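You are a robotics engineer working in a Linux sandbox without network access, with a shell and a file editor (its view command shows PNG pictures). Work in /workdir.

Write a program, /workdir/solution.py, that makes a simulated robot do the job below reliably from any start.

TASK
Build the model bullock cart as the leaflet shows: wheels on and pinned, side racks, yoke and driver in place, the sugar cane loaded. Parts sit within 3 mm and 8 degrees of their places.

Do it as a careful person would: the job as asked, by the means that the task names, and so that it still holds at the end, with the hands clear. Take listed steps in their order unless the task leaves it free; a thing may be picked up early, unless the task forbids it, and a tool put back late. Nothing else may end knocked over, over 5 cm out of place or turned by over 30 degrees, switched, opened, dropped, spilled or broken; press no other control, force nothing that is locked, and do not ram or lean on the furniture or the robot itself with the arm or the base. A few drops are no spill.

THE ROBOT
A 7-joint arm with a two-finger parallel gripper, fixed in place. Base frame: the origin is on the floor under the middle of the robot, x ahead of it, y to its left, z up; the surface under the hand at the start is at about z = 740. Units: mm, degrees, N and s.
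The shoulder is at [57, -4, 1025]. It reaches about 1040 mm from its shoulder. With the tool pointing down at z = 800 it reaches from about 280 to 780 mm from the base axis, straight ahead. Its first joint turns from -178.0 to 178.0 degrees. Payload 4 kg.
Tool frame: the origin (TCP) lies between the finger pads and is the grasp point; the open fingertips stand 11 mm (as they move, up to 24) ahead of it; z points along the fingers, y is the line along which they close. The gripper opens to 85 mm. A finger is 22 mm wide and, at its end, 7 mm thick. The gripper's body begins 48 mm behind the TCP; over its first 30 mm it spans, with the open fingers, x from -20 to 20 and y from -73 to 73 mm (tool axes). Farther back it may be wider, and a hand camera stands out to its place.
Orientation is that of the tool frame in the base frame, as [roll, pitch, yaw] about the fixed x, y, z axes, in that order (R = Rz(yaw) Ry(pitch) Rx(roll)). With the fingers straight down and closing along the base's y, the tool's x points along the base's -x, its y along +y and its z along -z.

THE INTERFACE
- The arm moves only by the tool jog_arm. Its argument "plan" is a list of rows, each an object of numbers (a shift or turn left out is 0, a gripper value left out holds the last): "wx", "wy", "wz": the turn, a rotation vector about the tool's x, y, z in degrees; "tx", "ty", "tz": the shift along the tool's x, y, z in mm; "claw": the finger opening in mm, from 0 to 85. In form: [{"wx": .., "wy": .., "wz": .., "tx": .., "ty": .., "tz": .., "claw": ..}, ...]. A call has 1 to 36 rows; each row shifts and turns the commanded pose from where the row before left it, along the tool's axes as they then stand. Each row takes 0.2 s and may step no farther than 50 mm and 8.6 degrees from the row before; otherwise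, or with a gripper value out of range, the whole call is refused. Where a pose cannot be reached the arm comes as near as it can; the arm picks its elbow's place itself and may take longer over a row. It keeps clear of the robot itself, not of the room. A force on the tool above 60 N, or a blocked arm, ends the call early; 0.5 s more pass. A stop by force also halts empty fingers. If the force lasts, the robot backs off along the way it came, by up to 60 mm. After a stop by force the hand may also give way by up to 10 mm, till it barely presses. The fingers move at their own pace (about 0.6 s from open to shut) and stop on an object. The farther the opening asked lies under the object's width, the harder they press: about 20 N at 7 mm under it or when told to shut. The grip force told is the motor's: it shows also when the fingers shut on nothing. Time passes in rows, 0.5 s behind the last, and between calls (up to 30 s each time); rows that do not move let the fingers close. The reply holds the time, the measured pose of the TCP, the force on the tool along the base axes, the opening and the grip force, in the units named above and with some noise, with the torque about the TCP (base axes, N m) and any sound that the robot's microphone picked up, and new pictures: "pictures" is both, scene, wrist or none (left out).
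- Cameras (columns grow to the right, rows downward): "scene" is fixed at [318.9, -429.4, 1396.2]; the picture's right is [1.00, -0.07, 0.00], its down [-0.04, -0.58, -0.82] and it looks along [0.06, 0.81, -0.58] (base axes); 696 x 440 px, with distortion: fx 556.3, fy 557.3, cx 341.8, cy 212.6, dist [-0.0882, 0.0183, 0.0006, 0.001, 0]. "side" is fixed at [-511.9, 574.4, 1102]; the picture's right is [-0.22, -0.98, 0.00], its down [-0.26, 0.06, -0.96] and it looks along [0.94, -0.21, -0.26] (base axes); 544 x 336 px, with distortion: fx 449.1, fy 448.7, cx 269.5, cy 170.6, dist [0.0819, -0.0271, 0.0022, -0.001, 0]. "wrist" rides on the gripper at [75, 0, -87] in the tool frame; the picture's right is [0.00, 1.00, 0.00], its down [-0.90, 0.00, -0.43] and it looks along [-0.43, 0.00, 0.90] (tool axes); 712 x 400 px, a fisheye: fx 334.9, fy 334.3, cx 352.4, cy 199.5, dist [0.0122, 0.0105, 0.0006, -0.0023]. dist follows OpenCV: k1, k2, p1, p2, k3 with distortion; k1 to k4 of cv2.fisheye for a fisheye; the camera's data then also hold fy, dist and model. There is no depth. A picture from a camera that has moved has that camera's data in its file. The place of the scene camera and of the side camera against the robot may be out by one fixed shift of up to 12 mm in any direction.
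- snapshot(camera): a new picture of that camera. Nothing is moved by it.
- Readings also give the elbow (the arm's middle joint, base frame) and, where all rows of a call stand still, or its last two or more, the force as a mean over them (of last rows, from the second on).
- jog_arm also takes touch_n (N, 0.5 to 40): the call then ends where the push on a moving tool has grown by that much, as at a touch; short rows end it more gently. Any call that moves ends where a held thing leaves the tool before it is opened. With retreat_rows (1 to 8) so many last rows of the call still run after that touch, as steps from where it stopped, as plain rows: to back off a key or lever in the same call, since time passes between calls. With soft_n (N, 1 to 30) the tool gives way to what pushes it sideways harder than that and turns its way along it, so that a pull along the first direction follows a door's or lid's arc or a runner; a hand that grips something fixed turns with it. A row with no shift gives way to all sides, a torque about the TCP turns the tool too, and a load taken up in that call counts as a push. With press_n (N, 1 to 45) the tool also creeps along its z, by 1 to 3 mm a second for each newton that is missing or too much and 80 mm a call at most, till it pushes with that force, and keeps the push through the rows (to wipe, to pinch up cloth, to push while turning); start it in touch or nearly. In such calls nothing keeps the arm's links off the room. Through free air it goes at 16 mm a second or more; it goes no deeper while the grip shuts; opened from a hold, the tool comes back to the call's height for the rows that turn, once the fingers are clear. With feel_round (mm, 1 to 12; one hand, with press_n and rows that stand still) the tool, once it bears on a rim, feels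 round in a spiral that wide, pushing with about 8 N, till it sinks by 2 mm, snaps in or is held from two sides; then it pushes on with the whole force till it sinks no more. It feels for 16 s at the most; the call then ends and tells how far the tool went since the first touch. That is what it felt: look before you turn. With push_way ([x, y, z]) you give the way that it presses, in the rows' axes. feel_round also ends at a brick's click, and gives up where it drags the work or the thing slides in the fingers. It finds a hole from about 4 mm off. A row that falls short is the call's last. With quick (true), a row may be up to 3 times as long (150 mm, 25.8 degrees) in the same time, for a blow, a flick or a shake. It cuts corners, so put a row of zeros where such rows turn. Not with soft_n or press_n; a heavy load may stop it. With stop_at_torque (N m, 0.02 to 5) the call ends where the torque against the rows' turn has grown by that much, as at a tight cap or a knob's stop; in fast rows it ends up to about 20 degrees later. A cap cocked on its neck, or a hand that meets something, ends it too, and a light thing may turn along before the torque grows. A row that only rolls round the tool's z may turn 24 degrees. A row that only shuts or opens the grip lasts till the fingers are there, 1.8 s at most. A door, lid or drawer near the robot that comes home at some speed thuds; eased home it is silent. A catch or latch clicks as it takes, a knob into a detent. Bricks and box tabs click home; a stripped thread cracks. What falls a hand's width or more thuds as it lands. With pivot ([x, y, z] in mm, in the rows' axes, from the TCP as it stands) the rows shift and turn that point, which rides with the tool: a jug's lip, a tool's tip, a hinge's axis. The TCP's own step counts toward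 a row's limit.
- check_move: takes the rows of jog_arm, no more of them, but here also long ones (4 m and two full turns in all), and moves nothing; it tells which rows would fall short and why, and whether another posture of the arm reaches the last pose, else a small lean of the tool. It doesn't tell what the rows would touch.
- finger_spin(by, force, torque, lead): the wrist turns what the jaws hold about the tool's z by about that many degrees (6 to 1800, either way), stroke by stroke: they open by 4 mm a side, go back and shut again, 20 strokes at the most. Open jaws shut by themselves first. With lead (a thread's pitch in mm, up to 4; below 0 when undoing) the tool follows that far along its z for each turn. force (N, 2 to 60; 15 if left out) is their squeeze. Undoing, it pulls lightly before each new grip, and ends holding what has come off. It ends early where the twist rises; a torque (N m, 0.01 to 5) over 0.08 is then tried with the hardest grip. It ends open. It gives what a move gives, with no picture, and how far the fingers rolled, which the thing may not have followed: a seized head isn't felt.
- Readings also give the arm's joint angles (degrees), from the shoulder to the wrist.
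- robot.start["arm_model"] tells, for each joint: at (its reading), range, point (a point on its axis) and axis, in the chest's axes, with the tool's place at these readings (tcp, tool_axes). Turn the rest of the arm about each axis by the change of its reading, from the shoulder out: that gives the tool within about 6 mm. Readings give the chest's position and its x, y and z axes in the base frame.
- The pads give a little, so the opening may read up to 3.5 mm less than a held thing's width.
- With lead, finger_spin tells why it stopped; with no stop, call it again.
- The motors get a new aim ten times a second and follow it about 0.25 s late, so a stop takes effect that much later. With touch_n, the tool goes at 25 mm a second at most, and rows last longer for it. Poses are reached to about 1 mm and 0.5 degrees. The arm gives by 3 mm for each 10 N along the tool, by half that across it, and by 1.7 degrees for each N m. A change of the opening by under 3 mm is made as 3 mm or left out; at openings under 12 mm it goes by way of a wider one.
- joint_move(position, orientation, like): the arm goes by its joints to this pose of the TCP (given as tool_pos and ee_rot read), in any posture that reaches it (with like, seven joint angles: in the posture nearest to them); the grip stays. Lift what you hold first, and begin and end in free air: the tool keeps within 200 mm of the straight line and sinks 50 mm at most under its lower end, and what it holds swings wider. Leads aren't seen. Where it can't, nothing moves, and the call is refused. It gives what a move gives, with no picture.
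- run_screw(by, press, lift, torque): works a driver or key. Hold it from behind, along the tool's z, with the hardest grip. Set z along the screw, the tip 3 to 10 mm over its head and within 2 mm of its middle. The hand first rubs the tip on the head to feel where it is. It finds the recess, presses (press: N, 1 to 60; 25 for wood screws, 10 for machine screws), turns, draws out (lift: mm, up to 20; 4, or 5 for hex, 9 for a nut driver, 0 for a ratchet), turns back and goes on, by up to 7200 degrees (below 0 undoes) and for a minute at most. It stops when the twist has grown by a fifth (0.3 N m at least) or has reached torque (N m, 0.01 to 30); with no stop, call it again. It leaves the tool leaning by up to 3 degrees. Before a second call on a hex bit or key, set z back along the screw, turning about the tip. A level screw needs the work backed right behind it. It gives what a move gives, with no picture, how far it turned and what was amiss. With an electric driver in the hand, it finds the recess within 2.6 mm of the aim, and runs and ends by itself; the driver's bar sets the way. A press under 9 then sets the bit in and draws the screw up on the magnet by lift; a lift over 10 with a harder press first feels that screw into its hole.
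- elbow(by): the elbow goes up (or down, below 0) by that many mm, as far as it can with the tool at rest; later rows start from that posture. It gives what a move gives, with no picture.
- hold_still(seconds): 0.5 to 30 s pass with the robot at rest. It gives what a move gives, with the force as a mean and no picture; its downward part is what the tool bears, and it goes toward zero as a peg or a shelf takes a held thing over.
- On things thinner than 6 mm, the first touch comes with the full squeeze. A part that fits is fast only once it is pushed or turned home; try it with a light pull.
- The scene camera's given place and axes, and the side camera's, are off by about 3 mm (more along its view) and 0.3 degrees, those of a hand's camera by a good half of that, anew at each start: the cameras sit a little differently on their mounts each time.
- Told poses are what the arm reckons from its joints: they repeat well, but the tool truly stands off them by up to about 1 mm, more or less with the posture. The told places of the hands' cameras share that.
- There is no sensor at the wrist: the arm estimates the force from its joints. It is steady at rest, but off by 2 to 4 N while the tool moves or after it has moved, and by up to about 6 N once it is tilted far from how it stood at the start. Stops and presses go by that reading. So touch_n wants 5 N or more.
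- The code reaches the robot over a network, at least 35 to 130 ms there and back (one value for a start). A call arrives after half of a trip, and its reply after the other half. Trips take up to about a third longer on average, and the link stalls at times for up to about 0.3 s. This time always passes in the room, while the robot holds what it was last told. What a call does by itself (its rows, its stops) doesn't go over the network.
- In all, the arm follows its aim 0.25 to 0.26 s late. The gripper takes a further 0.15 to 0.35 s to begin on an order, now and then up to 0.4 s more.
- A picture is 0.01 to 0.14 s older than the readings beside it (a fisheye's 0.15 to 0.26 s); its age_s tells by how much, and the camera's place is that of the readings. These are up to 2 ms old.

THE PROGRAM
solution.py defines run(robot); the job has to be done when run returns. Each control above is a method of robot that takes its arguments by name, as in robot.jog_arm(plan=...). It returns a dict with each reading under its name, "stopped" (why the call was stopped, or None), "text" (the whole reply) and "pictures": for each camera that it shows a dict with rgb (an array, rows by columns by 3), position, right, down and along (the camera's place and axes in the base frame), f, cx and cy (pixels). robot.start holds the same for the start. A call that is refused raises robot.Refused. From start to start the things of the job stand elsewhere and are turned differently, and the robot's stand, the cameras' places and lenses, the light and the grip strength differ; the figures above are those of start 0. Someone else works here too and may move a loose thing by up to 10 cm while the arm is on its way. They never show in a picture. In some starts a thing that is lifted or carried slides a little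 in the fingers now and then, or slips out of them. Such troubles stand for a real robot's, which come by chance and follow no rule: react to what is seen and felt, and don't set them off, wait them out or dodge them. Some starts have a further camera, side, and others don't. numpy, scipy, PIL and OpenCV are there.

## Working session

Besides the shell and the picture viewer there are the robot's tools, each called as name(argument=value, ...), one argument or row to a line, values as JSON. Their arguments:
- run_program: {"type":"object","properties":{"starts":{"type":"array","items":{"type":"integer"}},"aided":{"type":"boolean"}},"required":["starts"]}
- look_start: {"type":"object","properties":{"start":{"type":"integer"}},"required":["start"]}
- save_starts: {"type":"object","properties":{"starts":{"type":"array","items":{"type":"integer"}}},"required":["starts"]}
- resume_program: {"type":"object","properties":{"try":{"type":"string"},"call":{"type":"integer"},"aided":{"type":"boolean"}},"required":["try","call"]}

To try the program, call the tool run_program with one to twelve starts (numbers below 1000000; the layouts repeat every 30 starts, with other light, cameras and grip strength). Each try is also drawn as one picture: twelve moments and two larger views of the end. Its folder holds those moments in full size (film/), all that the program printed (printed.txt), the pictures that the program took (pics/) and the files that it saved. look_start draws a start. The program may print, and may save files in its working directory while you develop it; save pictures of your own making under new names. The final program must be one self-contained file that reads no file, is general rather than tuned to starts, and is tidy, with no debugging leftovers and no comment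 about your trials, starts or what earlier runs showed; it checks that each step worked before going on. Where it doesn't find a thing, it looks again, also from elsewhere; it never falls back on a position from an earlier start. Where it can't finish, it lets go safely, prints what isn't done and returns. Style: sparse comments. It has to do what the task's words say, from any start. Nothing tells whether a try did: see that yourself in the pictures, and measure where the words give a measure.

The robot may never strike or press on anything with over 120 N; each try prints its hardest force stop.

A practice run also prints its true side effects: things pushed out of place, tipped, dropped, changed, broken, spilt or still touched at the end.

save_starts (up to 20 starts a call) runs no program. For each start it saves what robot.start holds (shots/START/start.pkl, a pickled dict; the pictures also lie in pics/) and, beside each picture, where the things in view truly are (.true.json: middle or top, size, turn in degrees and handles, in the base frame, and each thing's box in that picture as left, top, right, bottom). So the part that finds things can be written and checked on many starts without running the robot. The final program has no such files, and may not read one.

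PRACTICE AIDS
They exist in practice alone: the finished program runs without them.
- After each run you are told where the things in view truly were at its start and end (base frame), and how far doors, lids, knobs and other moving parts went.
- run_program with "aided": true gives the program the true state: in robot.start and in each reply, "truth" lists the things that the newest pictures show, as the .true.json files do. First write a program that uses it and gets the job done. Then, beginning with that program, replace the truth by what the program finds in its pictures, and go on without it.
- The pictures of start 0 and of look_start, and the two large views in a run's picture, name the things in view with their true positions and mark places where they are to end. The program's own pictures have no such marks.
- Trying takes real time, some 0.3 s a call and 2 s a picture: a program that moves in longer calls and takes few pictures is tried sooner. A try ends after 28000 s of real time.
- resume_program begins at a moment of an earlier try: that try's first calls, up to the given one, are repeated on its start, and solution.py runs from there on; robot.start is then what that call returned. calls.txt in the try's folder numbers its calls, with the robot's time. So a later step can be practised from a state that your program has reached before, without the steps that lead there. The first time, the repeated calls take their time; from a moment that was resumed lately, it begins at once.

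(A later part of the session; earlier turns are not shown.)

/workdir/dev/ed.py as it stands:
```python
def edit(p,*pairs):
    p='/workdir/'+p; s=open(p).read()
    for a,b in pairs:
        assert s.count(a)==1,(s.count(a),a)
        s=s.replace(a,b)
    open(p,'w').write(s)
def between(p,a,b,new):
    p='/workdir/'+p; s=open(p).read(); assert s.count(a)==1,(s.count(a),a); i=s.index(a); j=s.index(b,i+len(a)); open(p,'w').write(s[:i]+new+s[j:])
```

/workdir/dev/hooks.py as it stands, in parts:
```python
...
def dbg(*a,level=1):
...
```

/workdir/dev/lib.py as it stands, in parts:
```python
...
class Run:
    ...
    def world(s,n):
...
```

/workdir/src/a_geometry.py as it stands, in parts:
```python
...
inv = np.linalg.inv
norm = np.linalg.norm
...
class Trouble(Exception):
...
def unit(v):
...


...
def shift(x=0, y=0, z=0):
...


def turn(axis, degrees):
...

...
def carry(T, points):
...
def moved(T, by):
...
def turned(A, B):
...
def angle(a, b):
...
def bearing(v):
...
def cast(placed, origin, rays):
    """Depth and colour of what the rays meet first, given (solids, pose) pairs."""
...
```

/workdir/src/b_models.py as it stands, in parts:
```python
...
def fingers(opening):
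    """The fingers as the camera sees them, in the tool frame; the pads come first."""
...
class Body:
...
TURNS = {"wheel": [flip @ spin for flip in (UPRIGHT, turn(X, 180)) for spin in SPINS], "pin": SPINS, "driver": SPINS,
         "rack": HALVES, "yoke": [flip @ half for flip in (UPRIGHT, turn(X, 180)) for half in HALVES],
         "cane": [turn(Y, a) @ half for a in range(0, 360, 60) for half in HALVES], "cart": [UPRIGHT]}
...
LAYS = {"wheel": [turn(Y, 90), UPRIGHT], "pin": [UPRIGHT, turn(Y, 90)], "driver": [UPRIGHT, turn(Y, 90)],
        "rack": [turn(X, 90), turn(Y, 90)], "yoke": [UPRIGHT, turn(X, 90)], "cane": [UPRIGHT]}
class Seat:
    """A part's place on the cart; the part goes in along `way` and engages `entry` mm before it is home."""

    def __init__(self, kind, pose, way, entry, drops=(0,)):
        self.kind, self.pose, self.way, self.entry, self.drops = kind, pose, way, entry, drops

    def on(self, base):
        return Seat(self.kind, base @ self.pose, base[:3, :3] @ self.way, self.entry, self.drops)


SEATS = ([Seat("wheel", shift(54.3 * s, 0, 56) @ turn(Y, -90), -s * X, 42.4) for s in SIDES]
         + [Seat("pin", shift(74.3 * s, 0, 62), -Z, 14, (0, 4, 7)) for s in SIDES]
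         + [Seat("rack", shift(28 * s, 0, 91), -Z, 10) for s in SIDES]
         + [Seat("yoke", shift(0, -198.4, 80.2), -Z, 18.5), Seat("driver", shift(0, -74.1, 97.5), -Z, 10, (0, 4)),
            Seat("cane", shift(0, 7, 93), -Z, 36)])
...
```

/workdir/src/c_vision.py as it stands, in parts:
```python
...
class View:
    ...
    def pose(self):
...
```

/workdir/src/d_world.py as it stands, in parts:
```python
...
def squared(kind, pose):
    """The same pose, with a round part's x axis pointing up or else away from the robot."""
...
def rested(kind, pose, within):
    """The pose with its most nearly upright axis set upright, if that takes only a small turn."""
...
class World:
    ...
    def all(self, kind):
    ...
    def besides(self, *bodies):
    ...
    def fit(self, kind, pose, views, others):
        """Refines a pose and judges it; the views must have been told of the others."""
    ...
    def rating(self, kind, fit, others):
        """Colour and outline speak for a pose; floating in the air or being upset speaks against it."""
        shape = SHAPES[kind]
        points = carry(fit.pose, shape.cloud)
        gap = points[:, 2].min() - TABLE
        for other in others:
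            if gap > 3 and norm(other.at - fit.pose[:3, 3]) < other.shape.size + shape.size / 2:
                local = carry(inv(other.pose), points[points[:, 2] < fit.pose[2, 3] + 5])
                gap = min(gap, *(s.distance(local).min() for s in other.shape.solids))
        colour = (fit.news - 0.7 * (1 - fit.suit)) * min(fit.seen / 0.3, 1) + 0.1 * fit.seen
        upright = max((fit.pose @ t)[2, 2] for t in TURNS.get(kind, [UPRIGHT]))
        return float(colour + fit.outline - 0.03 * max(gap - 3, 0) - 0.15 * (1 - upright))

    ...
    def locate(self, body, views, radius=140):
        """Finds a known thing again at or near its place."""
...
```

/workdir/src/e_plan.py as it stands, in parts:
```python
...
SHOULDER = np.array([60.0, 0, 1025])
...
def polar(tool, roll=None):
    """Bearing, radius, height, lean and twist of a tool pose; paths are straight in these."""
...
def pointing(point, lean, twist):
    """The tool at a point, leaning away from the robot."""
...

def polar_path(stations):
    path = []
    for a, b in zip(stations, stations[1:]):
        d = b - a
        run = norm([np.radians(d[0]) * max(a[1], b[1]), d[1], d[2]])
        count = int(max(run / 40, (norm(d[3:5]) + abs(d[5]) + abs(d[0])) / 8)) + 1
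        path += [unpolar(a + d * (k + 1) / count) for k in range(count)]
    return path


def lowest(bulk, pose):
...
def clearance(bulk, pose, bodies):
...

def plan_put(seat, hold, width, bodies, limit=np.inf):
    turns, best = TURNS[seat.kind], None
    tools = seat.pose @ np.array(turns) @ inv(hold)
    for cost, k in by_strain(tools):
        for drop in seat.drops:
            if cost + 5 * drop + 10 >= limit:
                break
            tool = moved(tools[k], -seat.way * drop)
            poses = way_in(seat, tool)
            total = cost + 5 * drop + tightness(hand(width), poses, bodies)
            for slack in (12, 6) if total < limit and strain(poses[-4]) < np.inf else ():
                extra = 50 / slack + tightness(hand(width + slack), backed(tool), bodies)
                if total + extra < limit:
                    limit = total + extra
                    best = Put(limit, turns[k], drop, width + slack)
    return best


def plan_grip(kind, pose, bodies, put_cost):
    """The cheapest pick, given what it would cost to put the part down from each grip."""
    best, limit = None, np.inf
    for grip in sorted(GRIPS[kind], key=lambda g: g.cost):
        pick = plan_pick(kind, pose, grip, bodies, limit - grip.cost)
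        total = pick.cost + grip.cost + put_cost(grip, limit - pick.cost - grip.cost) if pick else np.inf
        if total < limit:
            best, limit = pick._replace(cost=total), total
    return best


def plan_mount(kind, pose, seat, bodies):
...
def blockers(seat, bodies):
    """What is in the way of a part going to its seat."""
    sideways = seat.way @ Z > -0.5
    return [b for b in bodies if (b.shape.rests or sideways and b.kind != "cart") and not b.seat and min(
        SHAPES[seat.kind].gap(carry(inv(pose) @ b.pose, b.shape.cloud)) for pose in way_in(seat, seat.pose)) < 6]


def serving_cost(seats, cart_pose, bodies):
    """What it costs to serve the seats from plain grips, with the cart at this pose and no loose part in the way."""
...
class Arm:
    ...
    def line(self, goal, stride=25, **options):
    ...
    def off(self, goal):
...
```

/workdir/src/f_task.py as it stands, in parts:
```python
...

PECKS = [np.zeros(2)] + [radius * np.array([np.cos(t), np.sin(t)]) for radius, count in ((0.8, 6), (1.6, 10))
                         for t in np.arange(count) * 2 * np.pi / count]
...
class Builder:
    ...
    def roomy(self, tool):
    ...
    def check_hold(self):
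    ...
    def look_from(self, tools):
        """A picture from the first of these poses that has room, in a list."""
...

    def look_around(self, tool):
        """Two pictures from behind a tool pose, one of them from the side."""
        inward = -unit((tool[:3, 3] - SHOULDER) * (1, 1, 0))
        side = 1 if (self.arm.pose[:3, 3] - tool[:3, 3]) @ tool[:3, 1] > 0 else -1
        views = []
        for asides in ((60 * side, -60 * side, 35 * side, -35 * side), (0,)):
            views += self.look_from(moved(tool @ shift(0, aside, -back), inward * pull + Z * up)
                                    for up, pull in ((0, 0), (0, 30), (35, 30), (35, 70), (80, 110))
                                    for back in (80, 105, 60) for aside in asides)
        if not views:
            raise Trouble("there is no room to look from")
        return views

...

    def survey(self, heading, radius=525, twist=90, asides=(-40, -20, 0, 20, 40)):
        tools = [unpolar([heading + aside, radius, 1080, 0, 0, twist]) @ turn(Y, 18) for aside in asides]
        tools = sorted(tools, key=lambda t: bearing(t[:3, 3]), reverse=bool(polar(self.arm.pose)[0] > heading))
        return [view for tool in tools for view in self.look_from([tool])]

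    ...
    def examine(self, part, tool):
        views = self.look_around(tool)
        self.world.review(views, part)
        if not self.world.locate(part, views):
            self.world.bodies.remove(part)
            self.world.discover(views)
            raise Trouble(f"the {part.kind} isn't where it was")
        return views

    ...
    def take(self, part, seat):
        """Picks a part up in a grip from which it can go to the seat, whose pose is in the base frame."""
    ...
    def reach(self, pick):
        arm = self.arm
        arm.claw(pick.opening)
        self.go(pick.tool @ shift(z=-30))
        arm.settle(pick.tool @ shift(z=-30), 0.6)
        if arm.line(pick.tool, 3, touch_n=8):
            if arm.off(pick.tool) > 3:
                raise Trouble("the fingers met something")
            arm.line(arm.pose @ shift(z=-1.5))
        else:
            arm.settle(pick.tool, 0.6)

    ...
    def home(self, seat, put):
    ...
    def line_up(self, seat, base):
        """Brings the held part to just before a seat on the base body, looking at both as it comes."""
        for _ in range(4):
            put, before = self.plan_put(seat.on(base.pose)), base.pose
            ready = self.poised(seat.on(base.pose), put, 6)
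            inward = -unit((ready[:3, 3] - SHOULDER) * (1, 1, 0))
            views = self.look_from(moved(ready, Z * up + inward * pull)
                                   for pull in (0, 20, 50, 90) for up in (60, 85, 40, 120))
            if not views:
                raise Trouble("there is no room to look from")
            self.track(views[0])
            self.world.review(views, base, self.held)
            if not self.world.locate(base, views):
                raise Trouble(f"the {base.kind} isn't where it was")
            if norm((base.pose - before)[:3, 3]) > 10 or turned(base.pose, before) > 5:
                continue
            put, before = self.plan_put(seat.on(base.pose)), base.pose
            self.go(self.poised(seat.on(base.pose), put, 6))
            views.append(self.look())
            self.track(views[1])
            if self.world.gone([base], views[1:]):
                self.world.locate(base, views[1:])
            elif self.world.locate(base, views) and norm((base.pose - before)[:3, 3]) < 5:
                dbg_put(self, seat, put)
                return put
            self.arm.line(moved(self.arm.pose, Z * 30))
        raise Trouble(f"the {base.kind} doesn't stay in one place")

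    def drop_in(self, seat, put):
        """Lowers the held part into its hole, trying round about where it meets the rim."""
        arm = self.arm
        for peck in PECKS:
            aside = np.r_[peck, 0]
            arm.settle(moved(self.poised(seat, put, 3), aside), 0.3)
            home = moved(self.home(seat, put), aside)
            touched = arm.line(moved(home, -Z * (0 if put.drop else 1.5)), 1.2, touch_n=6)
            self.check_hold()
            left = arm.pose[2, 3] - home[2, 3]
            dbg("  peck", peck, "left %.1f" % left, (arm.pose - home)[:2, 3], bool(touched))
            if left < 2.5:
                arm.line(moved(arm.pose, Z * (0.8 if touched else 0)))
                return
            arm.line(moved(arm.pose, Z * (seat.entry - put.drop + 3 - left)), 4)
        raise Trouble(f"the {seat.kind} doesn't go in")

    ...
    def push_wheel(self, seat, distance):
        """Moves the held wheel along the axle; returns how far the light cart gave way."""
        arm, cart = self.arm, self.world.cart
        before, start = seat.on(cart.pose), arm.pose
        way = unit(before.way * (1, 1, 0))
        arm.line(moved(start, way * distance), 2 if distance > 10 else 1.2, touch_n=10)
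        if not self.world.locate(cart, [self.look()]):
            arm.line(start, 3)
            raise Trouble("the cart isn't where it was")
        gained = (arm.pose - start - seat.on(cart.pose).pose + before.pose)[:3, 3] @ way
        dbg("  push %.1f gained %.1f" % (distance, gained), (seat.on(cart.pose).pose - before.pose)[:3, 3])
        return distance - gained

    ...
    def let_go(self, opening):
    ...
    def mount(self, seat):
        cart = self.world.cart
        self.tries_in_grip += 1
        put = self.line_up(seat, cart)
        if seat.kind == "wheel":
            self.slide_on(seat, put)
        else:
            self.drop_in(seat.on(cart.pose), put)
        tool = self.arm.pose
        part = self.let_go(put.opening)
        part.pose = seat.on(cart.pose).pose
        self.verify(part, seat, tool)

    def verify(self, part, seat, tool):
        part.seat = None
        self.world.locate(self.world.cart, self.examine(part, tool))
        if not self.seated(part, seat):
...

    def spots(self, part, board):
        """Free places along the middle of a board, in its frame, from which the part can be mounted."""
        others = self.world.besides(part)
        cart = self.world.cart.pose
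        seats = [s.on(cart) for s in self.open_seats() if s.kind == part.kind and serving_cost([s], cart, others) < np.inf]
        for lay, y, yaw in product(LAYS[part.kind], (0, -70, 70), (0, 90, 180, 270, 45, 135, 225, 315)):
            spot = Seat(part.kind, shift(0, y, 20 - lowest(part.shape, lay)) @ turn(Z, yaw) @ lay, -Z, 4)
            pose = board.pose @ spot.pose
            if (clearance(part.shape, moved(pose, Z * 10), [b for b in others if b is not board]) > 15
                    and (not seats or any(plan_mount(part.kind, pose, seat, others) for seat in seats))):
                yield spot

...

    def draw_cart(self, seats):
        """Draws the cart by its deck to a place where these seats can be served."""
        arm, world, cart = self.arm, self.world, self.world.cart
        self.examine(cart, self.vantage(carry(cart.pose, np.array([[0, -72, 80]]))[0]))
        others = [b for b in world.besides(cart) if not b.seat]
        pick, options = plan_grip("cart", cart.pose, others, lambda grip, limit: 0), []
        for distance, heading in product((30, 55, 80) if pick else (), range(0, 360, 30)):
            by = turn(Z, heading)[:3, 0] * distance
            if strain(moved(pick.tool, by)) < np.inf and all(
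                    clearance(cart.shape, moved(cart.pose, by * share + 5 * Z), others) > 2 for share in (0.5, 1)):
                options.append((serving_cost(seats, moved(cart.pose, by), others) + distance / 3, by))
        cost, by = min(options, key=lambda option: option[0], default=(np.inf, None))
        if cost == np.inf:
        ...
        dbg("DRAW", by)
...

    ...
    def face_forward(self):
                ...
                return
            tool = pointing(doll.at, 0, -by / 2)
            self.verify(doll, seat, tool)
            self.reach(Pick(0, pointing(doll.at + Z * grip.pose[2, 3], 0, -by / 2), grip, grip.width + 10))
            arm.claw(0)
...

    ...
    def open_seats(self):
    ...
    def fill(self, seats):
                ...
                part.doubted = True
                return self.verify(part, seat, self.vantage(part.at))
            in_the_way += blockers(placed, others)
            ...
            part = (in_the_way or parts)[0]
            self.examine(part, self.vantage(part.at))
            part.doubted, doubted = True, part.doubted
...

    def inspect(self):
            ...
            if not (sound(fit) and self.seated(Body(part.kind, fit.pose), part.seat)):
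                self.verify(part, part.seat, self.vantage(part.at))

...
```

View /workdir/pics/m.png

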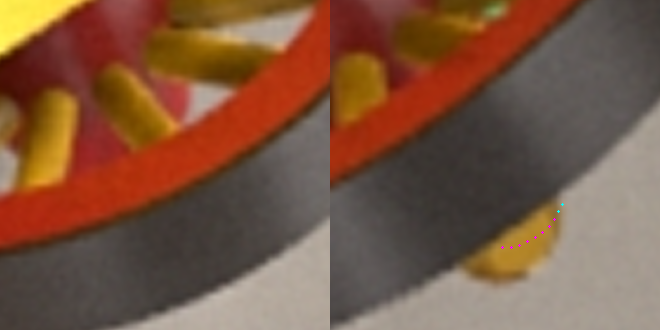

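```bash
cd /workdir; python - <<'E'
exec(open('dev/ed.py').read())
edit('src/b_models.py',
 ('''    """A part's place on the cart; the part goes in along `way` and engages `entry` mm before it is home."""

    def __init__(self, kind, pose, way, entry, drops=(0,)):
        self.kind, self.pose, self.way, self.entry, self.drops = kind, pose, way, entry, drops

    def on(self, base):
        return Seat(self.kind, base @ self.pose, base[:3, :3] @ self.way, self.entry, self.drops)
''','''    """A part's place. It goes in along `way` with up to `push` N, engages `entry` mm before it is home,
    and may be let go any of the `drops` short of that."""

    def __init__(self, kind, pose, way, entry, push=6, drops=(0,)):
        self.kind, self.pose, self.way, self.entry, self.push, self.drops = kind, pose, way, entry, push, drops
        self.sideways = way[2] > -0.5

    def on(self, base):
        return Seat(self.kind, base @ self.pose, base[:3, :3] @ self.way, self.entry, self.push, self.drops)
'''),
 ('-s * X, 42.4)','-s * X, 42.4, 10)'),('-Z, 14, (0, 4, 7))','-Z, 14, 7, (0, 4, 7))'),('91), -Z, 10)','91), -Z, 10, 11)'),('-Z, 18.5)','-Z, 18, 12)'),('-Z, 10, (0, 4))','-Z, 10, 10, (0, 4))'))
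edit('src/e_plan.py',
 ('''    sideways = seat.way @ Z > -0.5
''',''),('or sideways and','or seat.sideways and'),
 ('''    turns, best = TURNS[seat.kind], None
''','''    if seat.sideways and abs(hold[1, 2]) < 0.9:  # a wheel goes on only when held by its rim
        return None
    turns, best = TURNS[seat.kind], None
'''),
 ('''def plan_grip(kind, pose, bodies, put_cost):''','''def plan_grip(kind, pose, bodies, put_cost=lambda grip, limit: 0, limit=np.inf):'''),
 ('''    best, limit = None, np.inf
    for grip in sorted''','''    best = None
    for grip in sorted'''))
edit('src/d_world.py',
 ('''        return float(colour + fit.outline - 0.03 * max(gap - 3, 0) - 0.15 * (1 - upright))''',
  '''        askew = turned(squared(kind, fit.pose), rested(kind, fit.pose, 90))
        return float(colour + fit.outline - 0.03 * max(gap - 3, 0) - 0.15 * (1 - upright) - 0.01 * min(askew, 10))'''))
between('src/f_task.py','    def look_around(','    def survey(','''    def in_sight(self, thing, tool):
        """The share of a thing that nothing hides from the camera at this tool pose."""
        eye = (tool @ self.camera.mount)[:3, 3]
        to = carry(thing.pose, thing.shape.dots[:60, :3]) - eye
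        placed = [(b.shape.solids, b.pose) for b in self.world.besides(thing, self.held)]
        return np.mean(cast(placed + [(fingers(round(self.arm.opening)), tool)], eye, unit(to))[0] > norm(to, axis=1) - 2)

    def look_around(self, thing, tool):
        """Two pictures of a thing from behind a tool pose, one of them from the side."""
        side = 1 if (self.arm.pose[:3, 3] - tool[:3, 3]) @ tool[:3, 1] > 0 else -1
        views = []
        for asides in ((60 * side, -60 * side, 35 * side, -35 * side), (0,)):
            tools = [moved(tool @ shift(0, aside, -back), inward(tool) * pull + Z * up)
                     for up, pull in ((0, 0), (0, 30), (35, 30), (35, 70), (80, 110))
                     for back in (80, 105, 60) for aside in asides]
            views += self.look_from(t for t in tools if self.in_sight(thing, t) > 0.5) or self.look_from(tools)
        if not views:
            raise Trouble("there is no room to look from")
        return views

    def vantage(self, thing):
        """The tool pose at a thing from behind which it shows best."""
        def worth(tool):
            back = tool @ shift(z=-90)
            return self.roomy(back) and (2 + self.in_sight(thing, back) - angle(tool[:3, 2], -Z) / 150
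                                         - abs(polar(tool)[5] - self.arm.roll) / 900)

        return max((pointing(thing.at, lean, twist) for lean in (45, 30, 15, 0) for twist in range(-135, 136, 45)), key=worth)

''')
edit('src/e_plan.py',('''def polar_path(''','''def inward(tool):
    return unit((SHOULDER - tool[:3, 3]) * (1, 1, 0))


def polar_path('''))
edit('src/f_task.py',
 ('views = self.look_around(tool)','views = self.look_around(part, tool)'),
 ('''            inward = -unit((ready[:3, 3] - SHOULDER) * (1, 1, 0))
            views = self.look_from(moved(ready, Z * up + inward * pull)
''','''            if angle(ready[:3, 2], -Z) > 25:
                ready = self.vantage(Body(seat.kind, seat.on(base.pose).pose)) @ shift(z=-45)
            views = self.look_from(moved(ready, Z * up + inward(ready) * pull)
'''),
 ('1.2, touch_n=6)\n            self.check_hold()\n            left','1.2, touch_n=seat.push)\n            self.check_hold()\n            left'),
 ('if left < 2.5:','if left < max(2.5, 0.45 * (seat.entry - put.drop)):'),
 ('else 1.2, touch_n=10)','else 1.2, touch_n=seat.push)'),
 ('''        tool = self.arm.pose
        part = self.let_go(put.opening)
        part.pose = seat.on(cart.pose).pose
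        self.verify(part, seat, tool)

    def verify(self, part, seat, tool):
        part.seat = None
        self.world.locate(self.world.cart, self.examine(part, tool))''','''        part = self.let_go(put.opening)
        part.pose = seat.on(cart.pose).pose
        self.verify(part, seat)

    def verify(self, part, seat):
        part.seat = None
        self.world.locate(self.world.cart, self.examine(part, self.vantage(part)))'''),
 ('''            tool = pointing(doll.at, 0, -by / 2)
            self.verify(doll, seat, tool)
''','''            self.verify(doll, seat)
'''),
 ('return self.verify(part, seat, self.vantage(part.at))','return self.verify(part, seat)'),
 ('self.examine(part, self.vantage(part.at))','self.examine(part, self.vantage(part))'),
 ('self.verify(part, part.seat, self.vantage(part.at))','self.verify(part, part.seat)'),
 ('''((0.8, 6), (1.6, 10))''','''((0.8, 6), (1.5, 11), (2.3, 15))'''),
 ('''        if arm.line(pick.tool, 3, touch_n=8):
''','''        if arm.line(pick.tool, 3, touch_n=8):
            dbg("  reach touched %.1f short" % arm.off(pick.tool))
'''))
between('src/f_task.py','    def spots(','    def draw_cart(','''    def spot_for(self, part):
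        """A board and a free place on it, which the part can be brought to and mounted from."""
        others, cart = self.world.besides(part), self.world.cart.pose
        seats = [s.on(cart) for s in self.open_seats() if s.kind == part.kind and serving_cost([s], cart, others) < np.inf]
        boards = sorted(self.world.all("board"), key=lambda b: sum(norm(o.at - b.at) < 170 for o in others))
        for lay, board, y in product(LAYS[part.kind], boards, (0, -70, 70)):
            options = []
            for yaw in range(0, 360, 45):
                spot = Seat(part.kind, shift(0, y, 20 - lowest(part.shape, lay)) @ turn(Z, yaw) @ lay, -Z, 4)
                placed = spot.on(board.pose)
                if clearance(part.shape, moved(placed.pose, Z * 20), [b for b in others if b is not board]) > 15:
                    plan = (plan_put(placed, self.hold, round(self.width), others) if self.held
                            else plan_mount(part.kind, part.pose, placed, others))
                    options += [(plan.cost, spot)] if plan and not blockers(placed, others) else []
            for _, spot in sorted(options, key=lambda option: option[0]):
                if not seats or any(plan_mount(part.kind, board.pose @ spot.pose, seat, others) for seat in seats):
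                    return board, spot
        raise Trouble(f"the {part.kind} can't be set aside")

    def set_aside(self, part):
        """Sets a part down on a board, to have it out of the way or to take it in another grip."""
        board, spot = self.spot_for(part)
        dbg("ASIDE", part.kind, spot.pose[:3, 2:].T.ravel())
        if not self.held:
            self.take(part, spot.on(board.pose))
        put = self.line_up(spot, board)
        if self.arm.line(moved(self.home(spot.on(board.pose), put), -Z * 4), 1.2, touch_n=spot.push):
            self.arm.line(moved(self.arm.pose, Z * 1))
        self.check_hold()
        self.let_go(put.opening)

''')
edit('src/f_task.py',('''        self.examine(cart, self.vantage(carry(cart.pose, np.array([[0, -72, 80]]))[0]))
''','''        self.examine(cart, self.vantage(cart))
'''),('''plan_grip("cart", cart.pose, others, lambda grip, limit: 0), []''','''plan_grip("cart", cart.pose, others), []'''))
edit('src/e_plan.py',(''', limit=np.inf):
    """The cheapest pick''','''):
    """The cheapest pick'''),('''    best = None
    for grip in sorted''','''    best, limit = None, np.inf
    for grip in sorted'''))
E
python build.py; cat > dev/t23.py <<'E'
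exec(open('/workdir/dev/lib.py').read())
r=Run('010_start21'); w=r.world(62); cart=w.cart
for b in w.bodies: print(b.kind,(inv(w.cart.pose)@b.pose)[:3,3],'%.0f'%bearing((inv(w.cart.pose)@b.pose)[:3,0]))
seats=[s for s in SEATS[:2] if not any(b.seat is s for b in w.bodies)]
others=[b for b in w.besides(cart) if not b.seat]
pick=plan_grip('cart',cart.pose,others); print(pick and pick.cost)
for distance, heading in product((30, 55, 80), range(0, 360, 30)):
    by = turn(Z, heading)[:3, 0] * distance
    c=[min((clearance(cart.shape, moved(cart.pose, by * share + 5 * Z), [o]),o.kind) for o in others) for share in (0.5, 1)]
    print(distance,heading,(by@cart.pose[:3,:3])[:2].round(),[(round(a,1),k) for a,k in c],'%.0f'%serving_cost(seats, moved(cart.pose, by), others)) if c[1][0]>-15 else 0
E
python dev/t23.py
```

```text
1811 lines
cart [0. 0. 0.] -0
board [-329.5 -181.7   -0.8] -165
board [229.5 -20.1   1.9] 20
leaflet [-113.5   83.     0.1] 16
cane [288.5  61.8  30.2] 14
rack [135.5   8.6  33.8] 19
rack [200.7  29.1  28.5] 17
wheel [-138.8 -260.1   12.9] -3
yoke [ 222.2 -102.8   36.5] 20
driver [ 301.8 -178.4   30.8] 57
pin [-349.  -263.7   21.1] 126
pin [-220.4 -341.    12.5] 118
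wheel [-53.4   0.   55.6] -154
4.375590325474782
30 0 [15. 26.] [(np.float64(-4.4), 'board'), (np.float64(-4.5), 'board')] inf
30 30 [ 0. 30.] [(np.float64(-4.4), 'board'), (np.float64(-4.4), 'board')] inf
30 60 [-15.  26.] [(np.float64(-4.3), 'board'), (np.float64(-2.0), 'leaflet')] inf
30 90 [-26.  15.] [(np.float64(-3.3), 'board'), (np.float64(-2.9), 'wheel')] inf
30 120 [-30.   0.] [(np.float64(-3.1), 'wheel'), (np.float64(-5.4), 'wheel')] inf
30 150 [-26. -15.] [(np.float64(-3.3), 'wheel'), (np.float64(-6.0), 'wheel')] 12
30 180 [-15. -26.] [(np.float64(-4.5), 'board'), (np.float64(-4.4), 'wheel')] inf
30 210 [ -0. -30.] [(np.float64(-6.4), 'board'), (np.float64(-5.7), 'board')] inf
30 240 [ 15. -26.] [(np.float64(-6.4), 'board'), (np.float64(-6.4), 'board')] inf
30 270 [ 26. -15.] [(np.float64(-6.4), 'board'), (np.float64(-6.4), 'board')] inf
30 300 [30. -0.] [(np.float64(-6.4), 'board'), (np.float64(-6.4), 'board')] inf
30 330 [26. 15.] [(np.float64(-6.4), 'board'), (np.float64(-6.4), 'board')] inf
55 0 [28. 47.] [(np.float64(-4.4), 'board'), (np.float64(-4.9), 'board')] inf
55 30 [ 0. 55.] [(np.float64(-4.4), 'board'), (np.float64(-5.0), 'leaflet')] inf
55 60 [-27.  48.] [(np.float64(-2.7), 'board'), (np.float64(-4.9), 'leaflet')] inf
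55 90 [-47.  28.] [(np.float64(-2.4), 'wheel'), (np.float64(-4.6), 'leaflet')] 12
55 120 [-55.   0.] [(np.float64(-5.7), 'wheel'), (np.float64(-4.9), 'wheel')] 12
55 150 [-48. -27.] [(np.float64(-5.7), 'wheel'), (np.float64(-4.9), 'wheel')] 12
55 180 [-28. -47.] [(np.float64(-3.8), 'wheel'), (np.float64(-4.4), 'wheel')] 12
55 210 [ -0. -55.] [(np.float64(-6.4), 'board'), (np.float64(2.5), 'board')] inf
55 240 [ 27. -48.] [(np.float64(-6.4), 'board'), (np.float64(-6.4), 'board')] inf
55 270 [ 47. -28.] [(np.float64(-6.4), 'board'), (np.float64(-6.4), 'board')] inf
55 300 [55. -0.] [(np.float64(-6.4), 'board'), (np.float64(-6.4), 'board')] inf
55 330 [48. 27.] [(np.float64(-6.4), 'board'), (np.float64(-4.9), 'board')] inf
80 0 [40. 69.] [(np.float64(-4.5), 'board'), (np.float64(-5.3), 'leaflet')] inf
80 30 [ 0. 80.] [(np.float64(-4.9), 'leaflet'), (np.float64(-5.0), 'leaflet')] inf
80 60 [-40.  69.] [(np.float64(-4.6), 'leaflet'), (np.float64(-4.8), 'leaflet')] inf
80 90 [-69.  40.] [(np.float64(-3.3), 'wheel'), (np.float64(-4.9), 'leaflet')] 12
80 120 [-80.   0.] [(np.float64(-5.6), 'wheel'), (np.float64(-4.9), 'wheel')] 12
80 150 [-69. -40.] [(np.float64(-5.6), 'wheel'), (np.float64(-4.9), 'wheel')] 12
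80 180 [-40. -69.] [(np.float64(-5.0), 'wheel'), (np.float64(-4.9), 'wheel')] 12
80 210 [ -0. -80.] [(np.float64(-2.2), 'board'), (np.float64(3.6), 'board')] inf
80 240 [ 40. -69.] [(np.float64(-6.4), 'board'), (np.float64(-6.5), 'board')] inf
80 270 [ 69. -40.] [(np.float64(-6.4), 'board'), (np.float64(-6.4), 'board')] inf
80 300 [80. -0.] [(np.float64(-6.4), 'board'), (np.float64(-6.4), 'board')] inf
80 330 [69. 40.] [(np.float64(-4.9), 'board'), (np.float64(-4.9), 'rack')] inf
```

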